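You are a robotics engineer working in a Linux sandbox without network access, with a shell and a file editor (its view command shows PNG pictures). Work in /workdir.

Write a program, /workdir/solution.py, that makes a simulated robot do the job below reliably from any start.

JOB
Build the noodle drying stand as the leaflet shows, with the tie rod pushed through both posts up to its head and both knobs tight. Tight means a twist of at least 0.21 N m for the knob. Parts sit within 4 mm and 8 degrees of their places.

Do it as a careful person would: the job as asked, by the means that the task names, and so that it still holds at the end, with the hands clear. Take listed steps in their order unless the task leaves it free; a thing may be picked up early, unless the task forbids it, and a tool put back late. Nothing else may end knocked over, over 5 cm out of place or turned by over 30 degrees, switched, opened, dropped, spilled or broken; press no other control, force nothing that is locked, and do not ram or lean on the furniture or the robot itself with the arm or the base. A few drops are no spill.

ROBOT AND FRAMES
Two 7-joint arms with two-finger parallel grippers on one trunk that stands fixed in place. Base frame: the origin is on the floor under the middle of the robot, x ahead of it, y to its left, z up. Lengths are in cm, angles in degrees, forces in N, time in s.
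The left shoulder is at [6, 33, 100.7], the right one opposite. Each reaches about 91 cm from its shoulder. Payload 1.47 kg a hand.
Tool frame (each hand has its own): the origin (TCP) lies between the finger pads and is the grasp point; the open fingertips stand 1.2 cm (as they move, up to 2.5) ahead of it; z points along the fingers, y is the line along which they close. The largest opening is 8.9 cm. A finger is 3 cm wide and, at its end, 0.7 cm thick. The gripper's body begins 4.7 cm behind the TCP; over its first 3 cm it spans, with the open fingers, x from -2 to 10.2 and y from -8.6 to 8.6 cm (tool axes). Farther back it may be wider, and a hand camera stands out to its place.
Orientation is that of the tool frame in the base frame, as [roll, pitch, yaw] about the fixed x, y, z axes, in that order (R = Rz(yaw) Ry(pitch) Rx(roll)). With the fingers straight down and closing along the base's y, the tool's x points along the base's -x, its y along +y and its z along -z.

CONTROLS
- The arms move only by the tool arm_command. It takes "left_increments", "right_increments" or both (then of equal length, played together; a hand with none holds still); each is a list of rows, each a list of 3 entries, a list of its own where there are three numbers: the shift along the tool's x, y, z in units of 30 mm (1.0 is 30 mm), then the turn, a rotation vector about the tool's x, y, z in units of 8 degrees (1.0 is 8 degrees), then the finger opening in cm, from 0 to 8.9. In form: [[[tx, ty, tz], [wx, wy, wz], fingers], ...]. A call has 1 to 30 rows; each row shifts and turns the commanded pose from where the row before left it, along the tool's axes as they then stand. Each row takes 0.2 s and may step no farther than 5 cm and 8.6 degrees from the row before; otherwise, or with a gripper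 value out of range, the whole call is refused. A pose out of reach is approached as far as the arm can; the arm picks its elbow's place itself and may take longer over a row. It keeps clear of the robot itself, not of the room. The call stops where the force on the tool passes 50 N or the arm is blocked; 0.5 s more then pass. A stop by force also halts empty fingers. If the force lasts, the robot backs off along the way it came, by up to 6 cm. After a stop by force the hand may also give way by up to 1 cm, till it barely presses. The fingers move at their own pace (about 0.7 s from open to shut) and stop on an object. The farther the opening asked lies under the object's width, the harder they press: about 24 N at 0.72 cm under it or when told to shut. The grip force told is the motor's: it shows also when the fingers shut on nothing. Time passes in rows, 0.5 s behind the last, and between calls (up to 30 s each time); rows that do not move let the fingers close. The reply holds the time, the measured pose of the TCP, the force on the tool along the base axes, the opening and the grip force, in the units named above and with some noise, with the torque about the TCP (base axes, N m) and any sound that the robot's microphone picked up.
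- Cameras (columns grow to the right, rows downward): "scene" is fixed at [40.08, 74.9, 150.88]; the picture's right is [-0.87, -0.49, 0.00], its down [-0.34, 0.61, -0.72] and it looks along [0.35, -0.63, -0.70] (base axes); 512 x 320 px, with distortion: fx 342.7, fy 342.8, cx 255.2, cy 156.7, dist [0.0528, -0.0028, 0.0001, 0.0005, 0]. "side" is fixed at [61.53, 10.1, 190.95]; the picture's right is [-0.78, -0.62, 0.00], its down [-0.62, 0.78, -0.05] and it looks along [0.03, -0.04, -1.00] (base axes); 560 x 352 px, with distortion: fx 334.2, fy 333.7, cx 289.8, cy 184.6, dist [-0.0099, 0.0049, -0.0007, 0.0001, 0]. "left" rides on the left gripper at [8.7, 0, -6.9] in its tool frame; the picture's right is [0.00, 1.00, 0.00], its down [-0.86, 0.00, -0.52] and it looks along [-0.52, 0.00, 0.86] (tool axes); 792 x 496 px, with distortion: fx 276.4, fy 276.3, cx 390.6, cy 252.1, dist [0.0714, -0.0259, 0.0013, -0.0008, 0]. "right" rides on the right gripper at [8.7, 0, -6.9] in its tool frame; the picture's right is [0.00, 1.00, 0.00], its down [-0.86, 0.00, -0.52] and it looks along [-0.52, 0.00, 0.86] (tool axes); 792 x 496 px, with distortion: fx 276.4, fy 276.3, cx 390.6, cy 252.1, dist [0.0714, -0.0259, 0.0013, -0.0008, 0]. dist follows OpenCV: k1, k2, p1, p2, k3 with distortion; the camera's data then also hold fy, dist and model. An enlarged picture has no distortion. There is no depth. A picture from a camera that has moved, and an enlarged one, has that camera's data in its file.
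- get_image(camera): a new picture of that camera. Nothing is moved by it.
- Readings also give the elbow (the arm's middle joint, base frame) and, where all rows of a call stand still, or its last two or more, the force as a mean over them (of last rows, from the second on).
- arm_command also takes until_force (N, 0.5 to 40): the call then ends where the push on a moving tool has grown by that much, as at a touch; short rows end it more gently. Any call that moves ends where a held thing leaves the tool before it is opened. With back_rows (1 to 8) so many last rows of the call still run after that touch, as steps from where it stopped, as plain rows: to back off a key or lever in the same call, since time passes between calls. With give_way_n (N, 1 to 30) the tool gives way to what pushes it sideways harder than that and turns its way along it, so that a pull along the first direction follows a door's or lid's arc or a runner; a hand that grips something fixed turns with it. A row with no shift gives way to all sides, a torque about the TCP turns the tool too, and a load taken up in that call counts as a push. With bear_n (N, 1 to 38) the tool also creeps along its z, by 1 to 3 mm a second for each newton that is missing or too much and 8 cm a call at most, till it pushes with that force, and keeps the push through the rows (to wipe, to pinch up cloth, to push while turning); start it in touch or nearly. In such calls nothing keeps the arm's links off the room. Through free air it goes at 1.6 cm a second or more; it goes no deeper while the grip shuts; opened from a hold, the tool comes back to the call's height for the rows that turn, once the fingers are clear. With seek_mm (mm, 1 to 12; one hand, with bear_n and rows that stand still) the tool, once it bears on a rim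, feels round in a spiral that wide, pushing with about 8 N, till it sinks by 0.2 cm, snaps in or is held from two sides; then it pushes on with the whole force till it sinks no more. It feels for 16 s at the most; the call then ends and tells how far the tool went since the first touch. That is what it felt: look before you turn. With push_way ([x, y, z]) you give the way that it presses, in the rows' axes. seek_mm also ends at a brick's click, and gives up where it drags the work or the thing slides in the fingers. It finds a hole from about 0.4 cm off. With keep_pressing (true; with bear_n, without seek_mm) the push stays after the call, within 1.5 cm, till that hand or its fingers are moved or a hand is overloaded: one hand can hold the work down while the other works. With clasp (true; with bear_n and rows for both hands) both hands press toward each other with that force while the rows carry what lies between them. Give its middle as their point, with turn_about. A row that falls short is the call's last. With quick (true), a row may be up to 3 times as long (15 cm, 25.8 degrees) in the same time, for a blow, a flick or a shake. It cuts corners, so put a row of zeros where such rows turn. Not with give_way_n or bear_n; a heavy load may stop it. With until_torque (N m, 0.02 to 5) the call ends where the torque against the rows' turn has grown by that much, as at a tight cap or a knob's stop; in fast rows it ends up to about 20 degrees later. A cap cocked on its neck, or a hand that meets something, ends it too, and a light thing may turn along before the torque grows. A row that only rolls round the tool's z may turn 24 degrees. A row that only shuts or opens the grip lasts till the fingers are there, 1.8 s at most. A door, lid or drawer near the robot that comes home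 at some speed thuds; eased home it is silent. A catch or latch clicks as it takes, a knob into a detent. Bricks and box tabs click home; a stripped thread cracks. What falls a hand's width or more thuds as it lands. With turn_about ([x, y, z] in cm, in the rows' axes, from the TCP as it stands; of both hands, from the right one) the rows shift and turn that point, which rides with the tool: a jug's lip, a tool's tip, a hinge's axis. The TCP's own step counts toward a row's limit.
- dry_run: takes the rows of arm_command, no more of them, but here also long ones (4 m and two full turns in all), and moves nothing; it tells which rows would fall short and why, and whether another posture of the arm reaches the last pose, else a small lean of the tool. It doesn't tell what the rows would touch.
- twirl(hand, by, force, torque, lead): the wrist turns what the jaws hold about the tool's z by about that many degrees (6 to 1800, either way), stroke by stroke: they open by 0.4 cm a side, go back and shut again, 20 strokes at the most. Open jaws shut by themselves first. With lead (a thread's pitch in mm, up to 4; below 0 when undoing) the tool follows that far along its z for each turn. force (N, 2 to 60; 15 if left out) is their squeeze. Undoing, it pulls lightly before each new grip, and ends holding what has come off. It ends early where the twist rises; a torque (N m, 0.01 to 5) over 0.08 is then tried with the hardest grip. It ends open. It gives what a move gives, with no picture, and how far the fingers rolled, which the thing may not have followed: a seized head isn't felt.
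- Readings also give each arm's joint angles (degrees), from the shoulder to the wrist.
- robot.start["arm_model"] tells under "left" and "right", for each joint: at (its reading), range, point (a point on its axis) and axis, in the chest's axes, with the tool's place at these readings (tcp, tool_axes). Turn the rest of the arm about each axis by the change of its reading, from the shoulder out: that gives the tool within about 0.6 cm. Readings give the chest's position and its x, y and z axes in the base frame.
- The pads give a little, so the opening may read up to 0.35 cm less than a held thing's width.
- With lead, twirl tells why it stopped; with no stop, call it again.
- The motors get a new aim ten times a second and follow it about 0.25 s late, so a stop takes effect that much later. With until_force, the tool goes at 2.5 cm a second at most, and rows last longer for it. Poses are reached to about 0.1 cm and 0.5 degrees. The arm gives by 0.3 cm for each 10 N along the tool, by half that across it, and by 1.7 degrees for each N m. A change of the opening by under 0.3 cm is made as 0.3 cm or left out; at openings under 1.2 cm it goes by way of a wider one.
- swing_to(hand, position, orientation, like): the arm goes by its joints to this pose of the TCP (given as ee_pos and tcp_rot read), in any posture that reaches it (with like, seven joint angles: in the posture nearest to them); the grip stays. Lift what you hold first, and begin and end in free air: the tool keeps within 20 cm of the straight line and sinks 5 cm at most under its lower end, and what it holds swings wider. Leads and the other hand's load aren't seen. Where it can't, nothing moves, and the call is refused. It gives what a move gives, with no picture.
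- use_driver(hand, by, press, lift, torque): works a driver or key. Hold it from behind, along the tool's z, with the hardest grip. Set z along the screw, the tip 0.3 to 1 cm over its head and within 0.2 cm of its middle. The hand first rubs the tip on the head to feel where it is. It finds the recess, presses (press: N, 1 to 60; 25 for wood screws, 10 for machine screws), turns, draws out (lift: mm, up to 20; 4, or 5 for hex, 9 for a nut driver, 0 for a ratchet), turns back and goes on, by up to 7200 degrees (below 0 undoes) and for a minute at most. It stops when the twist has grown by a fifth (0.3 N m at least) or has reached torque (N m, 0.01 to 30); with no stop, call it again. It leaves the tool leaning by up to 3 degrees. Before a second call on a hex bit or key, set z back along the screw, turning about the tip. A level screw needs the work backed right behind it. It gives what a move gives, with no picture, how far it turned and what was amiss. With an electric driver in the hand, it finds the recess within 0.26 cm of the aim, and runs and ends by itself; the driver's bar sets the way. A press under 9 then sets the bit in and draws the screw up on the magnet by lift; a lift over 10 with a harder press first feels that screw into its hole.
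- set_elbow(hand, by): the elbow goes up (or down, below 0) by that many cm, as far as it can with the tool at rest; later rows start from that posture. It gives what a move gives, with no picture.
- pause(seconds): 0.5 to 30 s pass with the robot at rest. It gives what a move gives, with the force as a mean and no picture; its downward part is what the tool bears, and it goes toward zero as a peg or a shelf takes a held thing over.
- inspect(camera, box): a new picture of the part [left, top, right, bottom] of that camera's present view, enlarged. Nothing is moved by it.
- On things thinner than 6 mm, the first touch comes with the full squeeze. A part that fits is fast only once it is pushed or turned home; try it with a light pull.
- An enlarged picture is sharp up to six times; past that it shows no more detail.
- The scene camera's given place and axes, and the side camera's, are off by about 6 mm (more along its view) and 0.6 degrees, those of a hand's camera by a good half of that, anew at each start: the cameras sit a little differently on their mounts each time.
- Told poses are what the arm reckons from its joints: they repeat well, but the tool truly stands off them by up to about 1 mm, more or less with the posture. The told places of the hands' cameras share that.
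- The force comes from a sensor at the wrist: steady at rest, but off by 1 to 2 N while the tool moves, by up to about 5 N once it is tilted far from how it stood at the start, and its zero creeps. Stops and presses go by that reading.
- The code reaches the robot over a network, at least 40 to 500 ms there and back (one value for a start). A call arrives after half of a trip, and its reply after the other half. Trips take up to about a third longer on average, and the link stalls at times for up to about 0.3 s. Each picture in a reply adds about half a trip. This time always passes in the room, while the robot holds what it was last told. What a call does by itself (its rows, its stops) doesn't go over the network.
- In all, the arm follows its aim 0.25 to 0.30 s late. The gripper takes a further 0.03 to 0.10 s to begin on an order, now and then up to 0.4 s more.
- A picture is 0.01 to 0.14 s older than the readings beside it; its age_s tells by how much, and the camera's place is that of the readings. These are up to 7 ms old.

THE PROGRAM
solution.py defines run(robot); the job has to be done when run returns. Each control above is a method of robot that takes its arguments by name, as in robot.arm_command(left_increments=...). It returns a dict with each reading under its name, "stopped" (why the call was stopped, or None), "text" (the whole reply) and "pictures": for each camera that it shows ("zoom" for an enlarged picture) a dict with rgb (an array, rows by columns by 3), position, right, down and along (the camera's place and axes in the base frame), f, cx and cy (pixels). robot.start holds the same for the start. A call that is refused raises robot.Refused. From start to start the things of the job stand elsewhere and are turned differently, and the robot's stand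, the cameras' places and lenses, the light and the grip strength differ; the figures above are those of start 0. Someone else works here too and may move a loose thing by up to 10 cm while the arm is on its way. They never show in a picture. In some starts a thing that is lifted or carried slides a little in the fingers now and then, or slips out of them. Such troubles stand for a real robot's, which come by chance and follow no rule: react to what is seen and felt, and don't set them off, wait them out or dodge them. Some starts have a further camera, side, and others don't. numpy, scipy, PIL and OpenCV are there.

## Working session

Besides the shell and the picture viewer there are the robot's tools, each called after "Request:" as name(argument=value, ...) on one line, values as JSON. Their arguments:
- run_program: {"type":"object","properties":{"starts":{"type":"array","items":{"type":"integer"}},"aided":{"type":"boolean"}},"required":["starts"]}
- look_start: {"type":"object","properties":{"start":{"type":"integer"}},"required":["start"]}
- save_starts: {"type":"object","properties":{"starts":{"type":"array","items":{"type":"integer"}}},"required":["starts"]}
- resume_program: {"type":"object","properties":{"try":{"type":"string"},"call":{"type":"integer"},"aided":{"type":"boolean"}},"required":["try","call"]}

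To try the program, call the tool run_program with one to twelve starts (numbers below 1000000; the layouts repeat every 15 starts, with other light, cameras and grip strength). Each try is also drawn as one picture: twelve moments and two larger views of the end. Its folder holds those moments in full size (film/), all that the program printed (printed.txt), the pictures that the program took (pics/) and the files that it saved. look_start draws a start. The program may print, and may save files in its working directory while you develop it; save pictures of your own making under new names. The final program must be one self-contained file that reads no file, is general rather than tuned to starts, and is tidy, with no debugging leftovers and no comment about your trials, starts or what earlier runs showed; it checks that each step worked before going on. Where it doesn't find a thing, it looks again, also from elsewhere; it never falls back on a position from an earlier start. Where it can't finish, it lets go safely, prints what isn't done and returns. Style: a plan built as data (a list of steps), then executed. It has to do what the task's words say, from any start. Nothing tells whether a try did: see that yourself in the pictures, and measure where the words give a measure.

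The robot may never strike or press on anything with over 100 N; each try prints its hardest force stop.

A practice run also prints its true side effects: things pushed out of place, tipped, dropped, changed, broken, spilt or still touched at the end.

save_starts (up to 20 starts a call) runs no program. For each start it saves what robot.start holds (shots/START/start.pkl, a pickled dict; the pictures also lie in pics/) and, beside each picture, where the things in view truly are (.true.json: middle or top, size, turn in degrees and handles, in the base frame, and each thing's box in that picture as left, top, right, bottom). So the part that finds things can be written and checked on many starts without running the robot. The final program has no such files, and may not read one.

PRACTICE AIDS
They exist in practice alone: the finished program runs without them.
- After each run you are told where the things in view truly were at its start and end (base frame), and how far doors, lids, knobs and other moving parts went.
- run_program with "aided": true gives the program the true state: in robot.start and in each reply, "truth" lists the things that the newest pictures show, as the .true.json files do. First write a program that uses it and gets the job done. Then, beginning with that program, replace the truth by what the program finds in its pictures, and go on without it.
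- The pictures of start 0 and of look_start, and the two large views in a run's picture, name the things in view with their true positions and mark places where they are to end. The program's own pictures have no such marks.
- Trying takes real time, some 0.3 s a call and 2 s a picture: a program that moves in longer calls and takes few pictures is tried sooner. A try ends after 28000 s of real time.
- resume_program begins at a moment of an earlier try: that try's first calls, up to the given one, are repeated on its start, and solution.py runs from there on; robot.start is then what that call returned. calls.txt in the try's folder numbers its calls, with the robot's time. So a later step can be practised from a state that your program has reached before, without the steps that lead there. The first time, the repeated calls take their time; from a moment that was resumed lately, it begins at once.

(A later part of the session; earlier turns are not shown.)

```bash
cd /workdir && ls runs/050_start189 runs/050_start189/film | head -50 && cat dev/final.py | head -60 && head -c 1200 runs/050_start189/calls.txt
```

```text
runs/050_start189:
calls.txt
film
film.png
pics
printed.txt
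solution.py

runs/050_start189/film:
00_0s.png
01_36s.png
02_103s.png
03_149s.png
04_213s.png
05_306s.png
06_475s.png
07_657s.png
08_857s.png
09_1006s.png
10_1176s.png
11_1376s.png
"""True errors of the finished stand, from the newest truths of an aided run."""
import sys,glob,pickle,numpy as np
np.set_printoptions(precision=2,suppress=True,linewidth=200)
for r in sys.argv[1:]:
    fs=sorted(glob.glob(r+'/dbg_*.pkl'),key=lambda f:int(f.split('dbg_')[1].split('_')[0]))
    tr=pickle.load(open(fs[-1],'rb'))['truth']
    b=[t for t in tr if t['name']=='base board'][0]; 
    st=pickle.load(open(sorted(glob.glob(r+'/state_*.pkl'),key=lambda f:int(f.split('state_')[1][:-4]))[-1],'rb')); B=st['parts'][0][1]
    R=B[:3,:3]; c=np.array([*b['centre'][:2],76.84]); out={}
    places={'post':[(0,e*12.98,9.27) for e in(1,-1)],'notched bar':[(0,e*12.98,18.04) for e in(1,-1)],'knob':[(0,e*12.98,20.13) for e in(1,-1)],'tie rod':[(0,-0.5,7.5)],'flour pan':[(0,0,1.1)],'drying rod':[(x,0,18.63) for x in(-9.6,-6.6,-3.6,3.6,6.6,9.6)]}
    for t in tr:
        if t['name'] in places:
            d=(np.array(t['centre'])-c)@R-np.array(places[t['name']]); d=d[np.linalg.norm(d,axis=1).argmin()]
            out.setdefault(t['name'],[]).append(d)
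    print(r[-12:],' '.join(f"{k.split()[-1] if k!='tie rod' else 'tie'}×{len(v)} {max(v,key=np.linalg.norm)}" for k,v in out.items()).replace('  ',' '))
1 4.3 s swing_to
2 8.1 s swing_to
3 10.7 s swing_to
4 11.5 s get_image
5 13.4 s swing_to
6 14.3 s get_image
7 19.2 s arm_command
8 20.0 s get_image
9 23.4 s arm_command
10 24.2 s get_image
11 27.6 s arm_command
12 28.4 s get_image
13 30.3 s arm_command
14 34.2 s swing_to
15 36.0 s swing_to
16 36.8 s get_image
17 39.6 s swing_to
18 40.4 s get_image
19 43.6 s arm_command
20 44.4 s get_image
21 48.4 s arm_command
22 49.2 s get_image
23 52.5 s arm_command
24 53.4 s get_image
25 55.4 s arm_command
26 58.7 s swing_to
27 90.3 s swing_to
28 92.2 s arm_command
29 95.1 s swing_to
30 97.3 s arm_command
31 98.2 s get_image
32 100.5 s arm_command
33 101.3 s get_image
34 103.2 s arm_command
35 105.1 s arm_command
36 106.4 s arm_command
37 107.6 s arm_command
38 109.4 s arm_command
39 110.3 s arm_command
40 111.1 s get_image
41 111.5 s get_image
42 112.8 s arm_command
43 113.6 s get_image
44 114.0 s get_image
45 115.3 s arm_command
46 117.7 s arm_command
47 118.8 s arm_command
48 120.0 s arm_command
49 120.8 s get_image
50 121.2 s get_image
51 124.1 s arm_command
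52 126.0 s swing_to
53 128.0 s arm_command
54 130.8 s swing_to
55 135.2 s swing_to
56 137.4 s arm_command
57 140.8 s swing_to
58 143.8 
```

View /workdir/runs/050_start199/film.png

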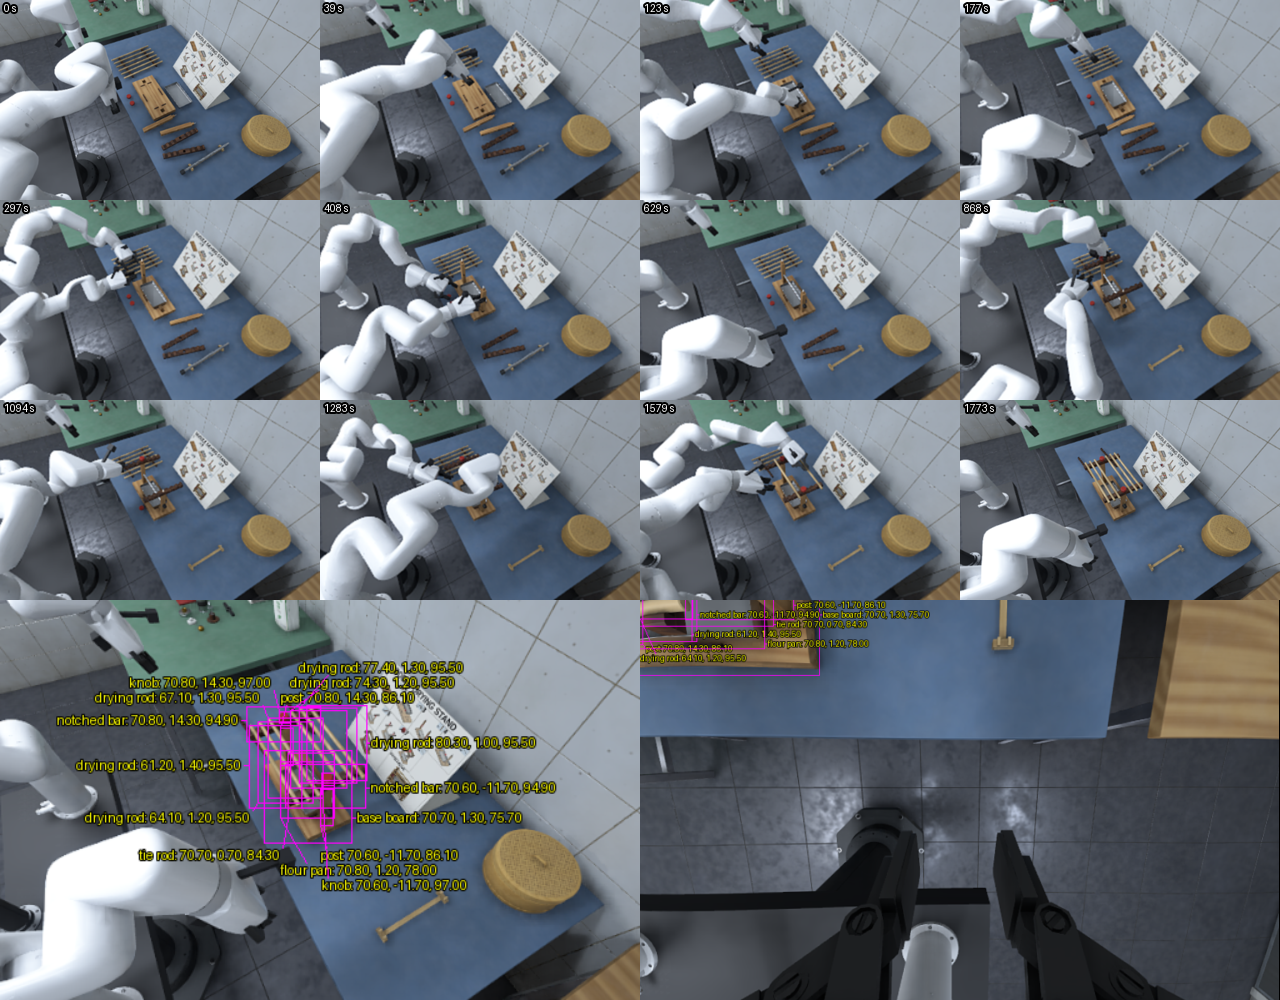

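```bash
cd /workdir && cat > dev/end050.py <<'EOF'
import numpy as np
np.set_printoptions(precision=2,suppress=True,linewidth=200)
# board(x,y,yaw), posts L R, bars L R, tie, 6 rods, pan, knobs L R
D={
189:[(70.9,.6,-95),(72.1,13.5),(69.7,-12.4),(72.1,13.5),(69.7,-12.4),(70.8,0),(74.5,.3),(61.4,1.5),(77.5,-.1),(64.3,1.2),(80.5,-.3),(67.3,.9),(70.9,.5),(72.1,13.5),(69.7,-12.4)],
190:[(71.5,-1.7,-91),(71.7,11.3),(71.3,-14.7),(71.7,11.2),(71.3,-14.7),(71.5,-2.3),(75,-1.7),(62,-1.6),(78,-1.7),(64.9,-1.5),(81,-1.8),(67.9,-1.7),(71.6,-1.9),(71.7,11.3),(71.3,-14.7)],
191:[(69.5,2,-93),(70.1,15),(68.9,-11),(70.1,15),(68.9,-11.1),(69.5,1.4),(73.2,1.8),(60,2.5),(76.1,1.7),(62.9,2.3),(79.1,1.5),(65.9,2.2),(69.7,1.9),(70.1,15),(68.9,-11)],
192:[(69.5,2.4,-90),(69.6,15.4),(69.5,-10.7),(69.6,15.4),(69.5,-10.7),(69.5,1.8),(73.2,2.4),(60,2.4),(76.2,2.5),(62.9,2.4),(79.1,2.4),(65.9,2.4),(69.7,2.4),(69.6,15.4),(69.5,-10.7)],
193:[(69.2,2.3,-90),(69.2,15.3),(69.3,-10.6),(69.2,15.3),(69.3,-10.6),(69.3,1.7),(72.9,2.3),(59.7,2.4),(75.9,2.4),(62.7,2.3),(78.9,2.5),(65.6,2.3),(69.3,2.3),(69.2,15.3),(69.3,-10.6)],
194:[(70.6,2.3,-94),(71.4,15.3),(69.8,-10.6),(71.4,15.3),(69.8,-10.6),(70.6,1.7),(74.2,2),(61.1,3.1),(77.2,1.9),(64,2.8),(80.3,1.6),(67,2.6),(70.7,2.2),(71.4,15.3),(69.8,-10.6)],
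195:[(70.9,2.5,-87),(70.2,15.5),(71.7,-10.4),(70.2,15.5),(71.7,-10.4),(70.9,2),(74.5,2.8),(61.4,2.1),(77.5,3.1),(64.3,2.2),(80.5,3.1),(67.3,2.3),(71,2.4),(70.2,15.5),(71.7,-10.4)],
196:[(70.9,-.8,-88),(70.4,12.2),(71.4,-13.8),(70.4,12.2),(71.4,-13.8),(71,-1.4),(74.5,-.7),(61.4,-1.2),(77.5,-.5),(64.3,-1),(80.5,-.7),(67.3,-1),(70.9,-.9),(70.4,12.2),(71.4,-13.8)],
197:[(70.9,-1,-87),(70.3,11.9),(71.6,-14),(70.3,11.9),(71.6,-14.1),(71,-1.6),(74.6,-.9),(61.4,-1.5),(77.6,-.7),(64.3,-1.4),(80.5,-.5),(67.3,-1.2),(70.9,-1.1),(70.3,11.9),(71.6,-14)],
198:[(70.7,.8,-88),(70.1,13.7),(71.2,-12.2),(70.1,13.7),(71.2,-12.2),(70.7,.2),(74.3,.9),(61.1,.4),(77.3,1.1),(64.1,.4),(80.3,1.2),(67.1,.5),(70.8,.6),(70.1,13.7),(71.2,-12.2)],
199:[(70.7,1.3,-90),(70.8,14.3),(70.6,-11.7),(70.8,14.3),(70.6,-11.7),(70.7,.7),(74.3,1.2),(61.2,1.4),(77.4,1.3),(64.1,1.2),(80.3,1),(67.1,1.3),(70.8,1.2),(70.8,14.3),(70.6,-11.7)],
200:[(70.6,2.5,-88),(70.1,15.5),(71.2,-10.5),(70,15.5),(71.2,-10.5),(70.7,1.9),(74.3,2.6),(61.1,2.1),(77.3,2.7),(64,2.3),(80.3,2.9),(66.9,2.4),(70.7,2.5),(70.1,15.5),(71.2,-10.5)]}
names=['postL','postR','barL','barR','tie']+[f'rod{x}' for x in(3.6,-9.6,6.6,-6.6,9.6,-3.6)]+['pan','knobL','knobR']
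P=np.array([(0,13),(0,-13)]*2+[(0,-.5)]+[(x,0) for x in(3.6,-9.6,6.6,-6.6,9.6,-3.6)]+[(0,0),(0,13),(0,-13)])
for s,d in D.items():
    b=np.array(d[0]); Q=np.array(d[1:]); v=Q[0]-Q[1]
    yaw=np.clip(np.degrees(np.arctan2(v[1],v[0]))-90,b[2]+89.5,b[2]+90.5); a=np.radians(yaw)
    R=np.array([[np.cos(a),-np.sin(a)],[np.sin(a),np.cos(a)]])
    e=(Q-b[:2])@R-P; n=np.linalg.norm(e,axis=1); o=np.argsort(-n)[:3]
    print(s,[(names[i],round(n[i],2)) for i in o],'tie',e[4])
EOF
python3 dev/end050.py; for s in 189 190 191 192 193 194 195 196 197 198 199 200; do cmp solution.py runs/050_start$s/solution.py; done; cat runs/050_start191/printed.txt
```

```text
189 [('tie', np.float64(0.12)), ('pan', np.float64(0.1)), ('rod6.6', np.float64(0.1))] tie [-0.04 -0.11]
190 [('pan', np.float64(0.22)), ('rod6.6', np.float64(0.14)), ('rod3.6', np.float64(0.11))] tie [ 0.01 -0.1 ]
191 [('pan', np.float64(0.22)), ('barR', np.float64(0.11)), ('rod3.6', np.float64(0.11))] tie [ 0.03 -0.1 ]
192 [('pan', np.float64(0.2)), ('rod6.6', np.float64(0.16)), ('barR', np.float64(0.11))] tie [ 0.  -0.1]
193 [('rod9.6', np.float64(0.19)), ('rod-9.6', np.float64(0.17)), ('tie', np.float64(0.14))] tie [ 0.1 -0.1]
194 [('rod-9.6', np.float64(0.22)), ('rod9.6', np.float64(0.16)), ('pan', np.float64(0.14))] tie [ 0.04 -0.1 ]
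195 [('rod6.6', np.float64(0.22)), ('rod-9.6', np.float64(0.18)), ('pan', np.float64(0.14))] tie [-0.03  0.  ]
196 [('rod9.6', np.float64(0.27)), ('tie', np.float64(0.13)), ('pan', np.float64(0.1))] tie [ 0.08 -0.1 ]
197 [('rod3.6', np.float64(0.13)), ('barR', np.float64(0.13)), ('tie', np.float64(0.13))] tie [ 0.07 -0.1 ]
198 [('pan', np.float64(0.22)), ('rod-3.6', np.float64(0.15)), ('rod-6.6', np.float64(0.12))] tie [-0.03 -0.1 ]
199 [('rod9.6', np.float64(0.23)), ('rod-6.6', np.float64(0.15)), ('pan', np.float64(0.14))] tie [ 0.  -0.1]
200 [('rod6.6', np.float64(0.13)), ('tie', np.float64(0.13)), ('rod3.6', np.float64(0.12))] tie [ 0.07 -0.1 ]
left bar: the bar slipped out of the fingers
left bar: the bar slipped out of the fingers
The stand is built.
```

```bash
cd /workdir && ls runs/050_start191/pics | tail -14 && python3 - <<'EOF'
import glob
from PIL import Image
ims=[]
for s in range(189,201):
    f=sorted(glob.glob(f'/workdir/runs/050_start{s}/film/*.png'))[-1]
    ims.append(Image.open(f).convert('RGB'))
w,h=ims[0].size; print(w,h)
W,H=480,300
o=Image.new('RGB',(W*4,H*3))
for i,im in enumerate(ims): o.paste(im.resize((W,H)),(i%4*W,i//4*H))
o.save('/tmp/ends.png')
EOF
```

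```text
809_right.json
809_right.png
815_left.json
815_left.png
817_left.json
817_left.png
819_left.json
819_left.png
822_right.json
822_right.png
824_right.json
824_right.png
826_right.json
826_right.png
640 400
```

View /tmp/ends.png

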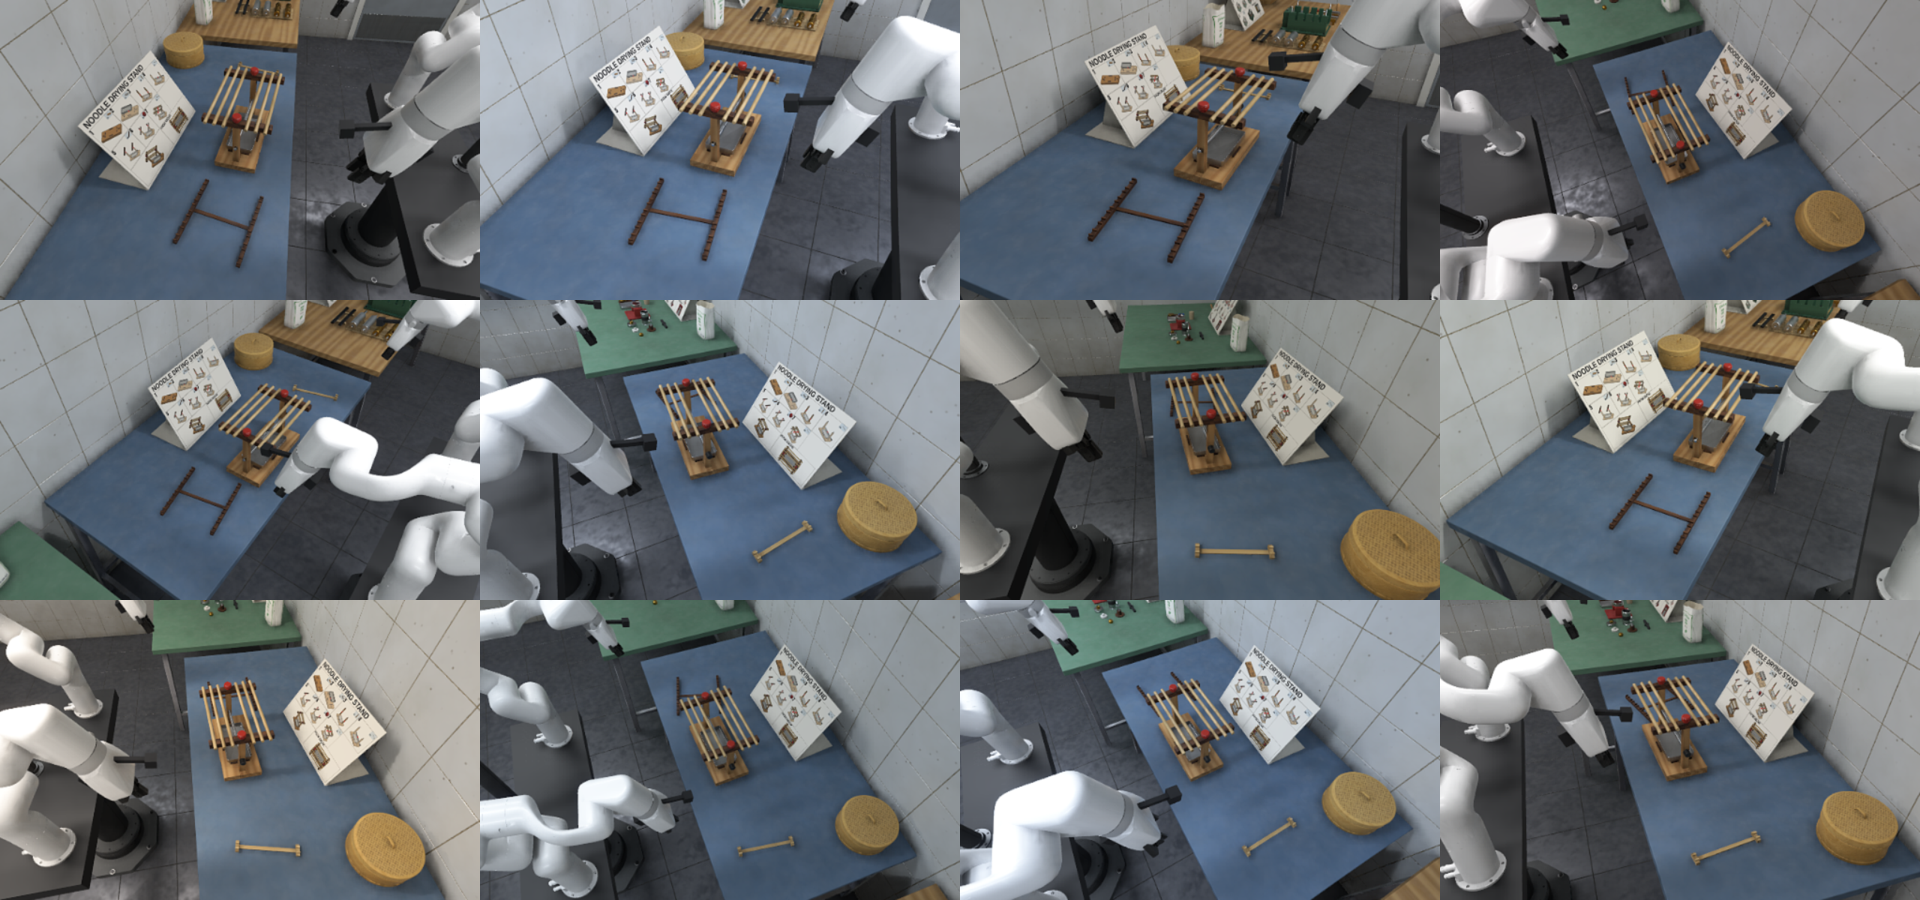

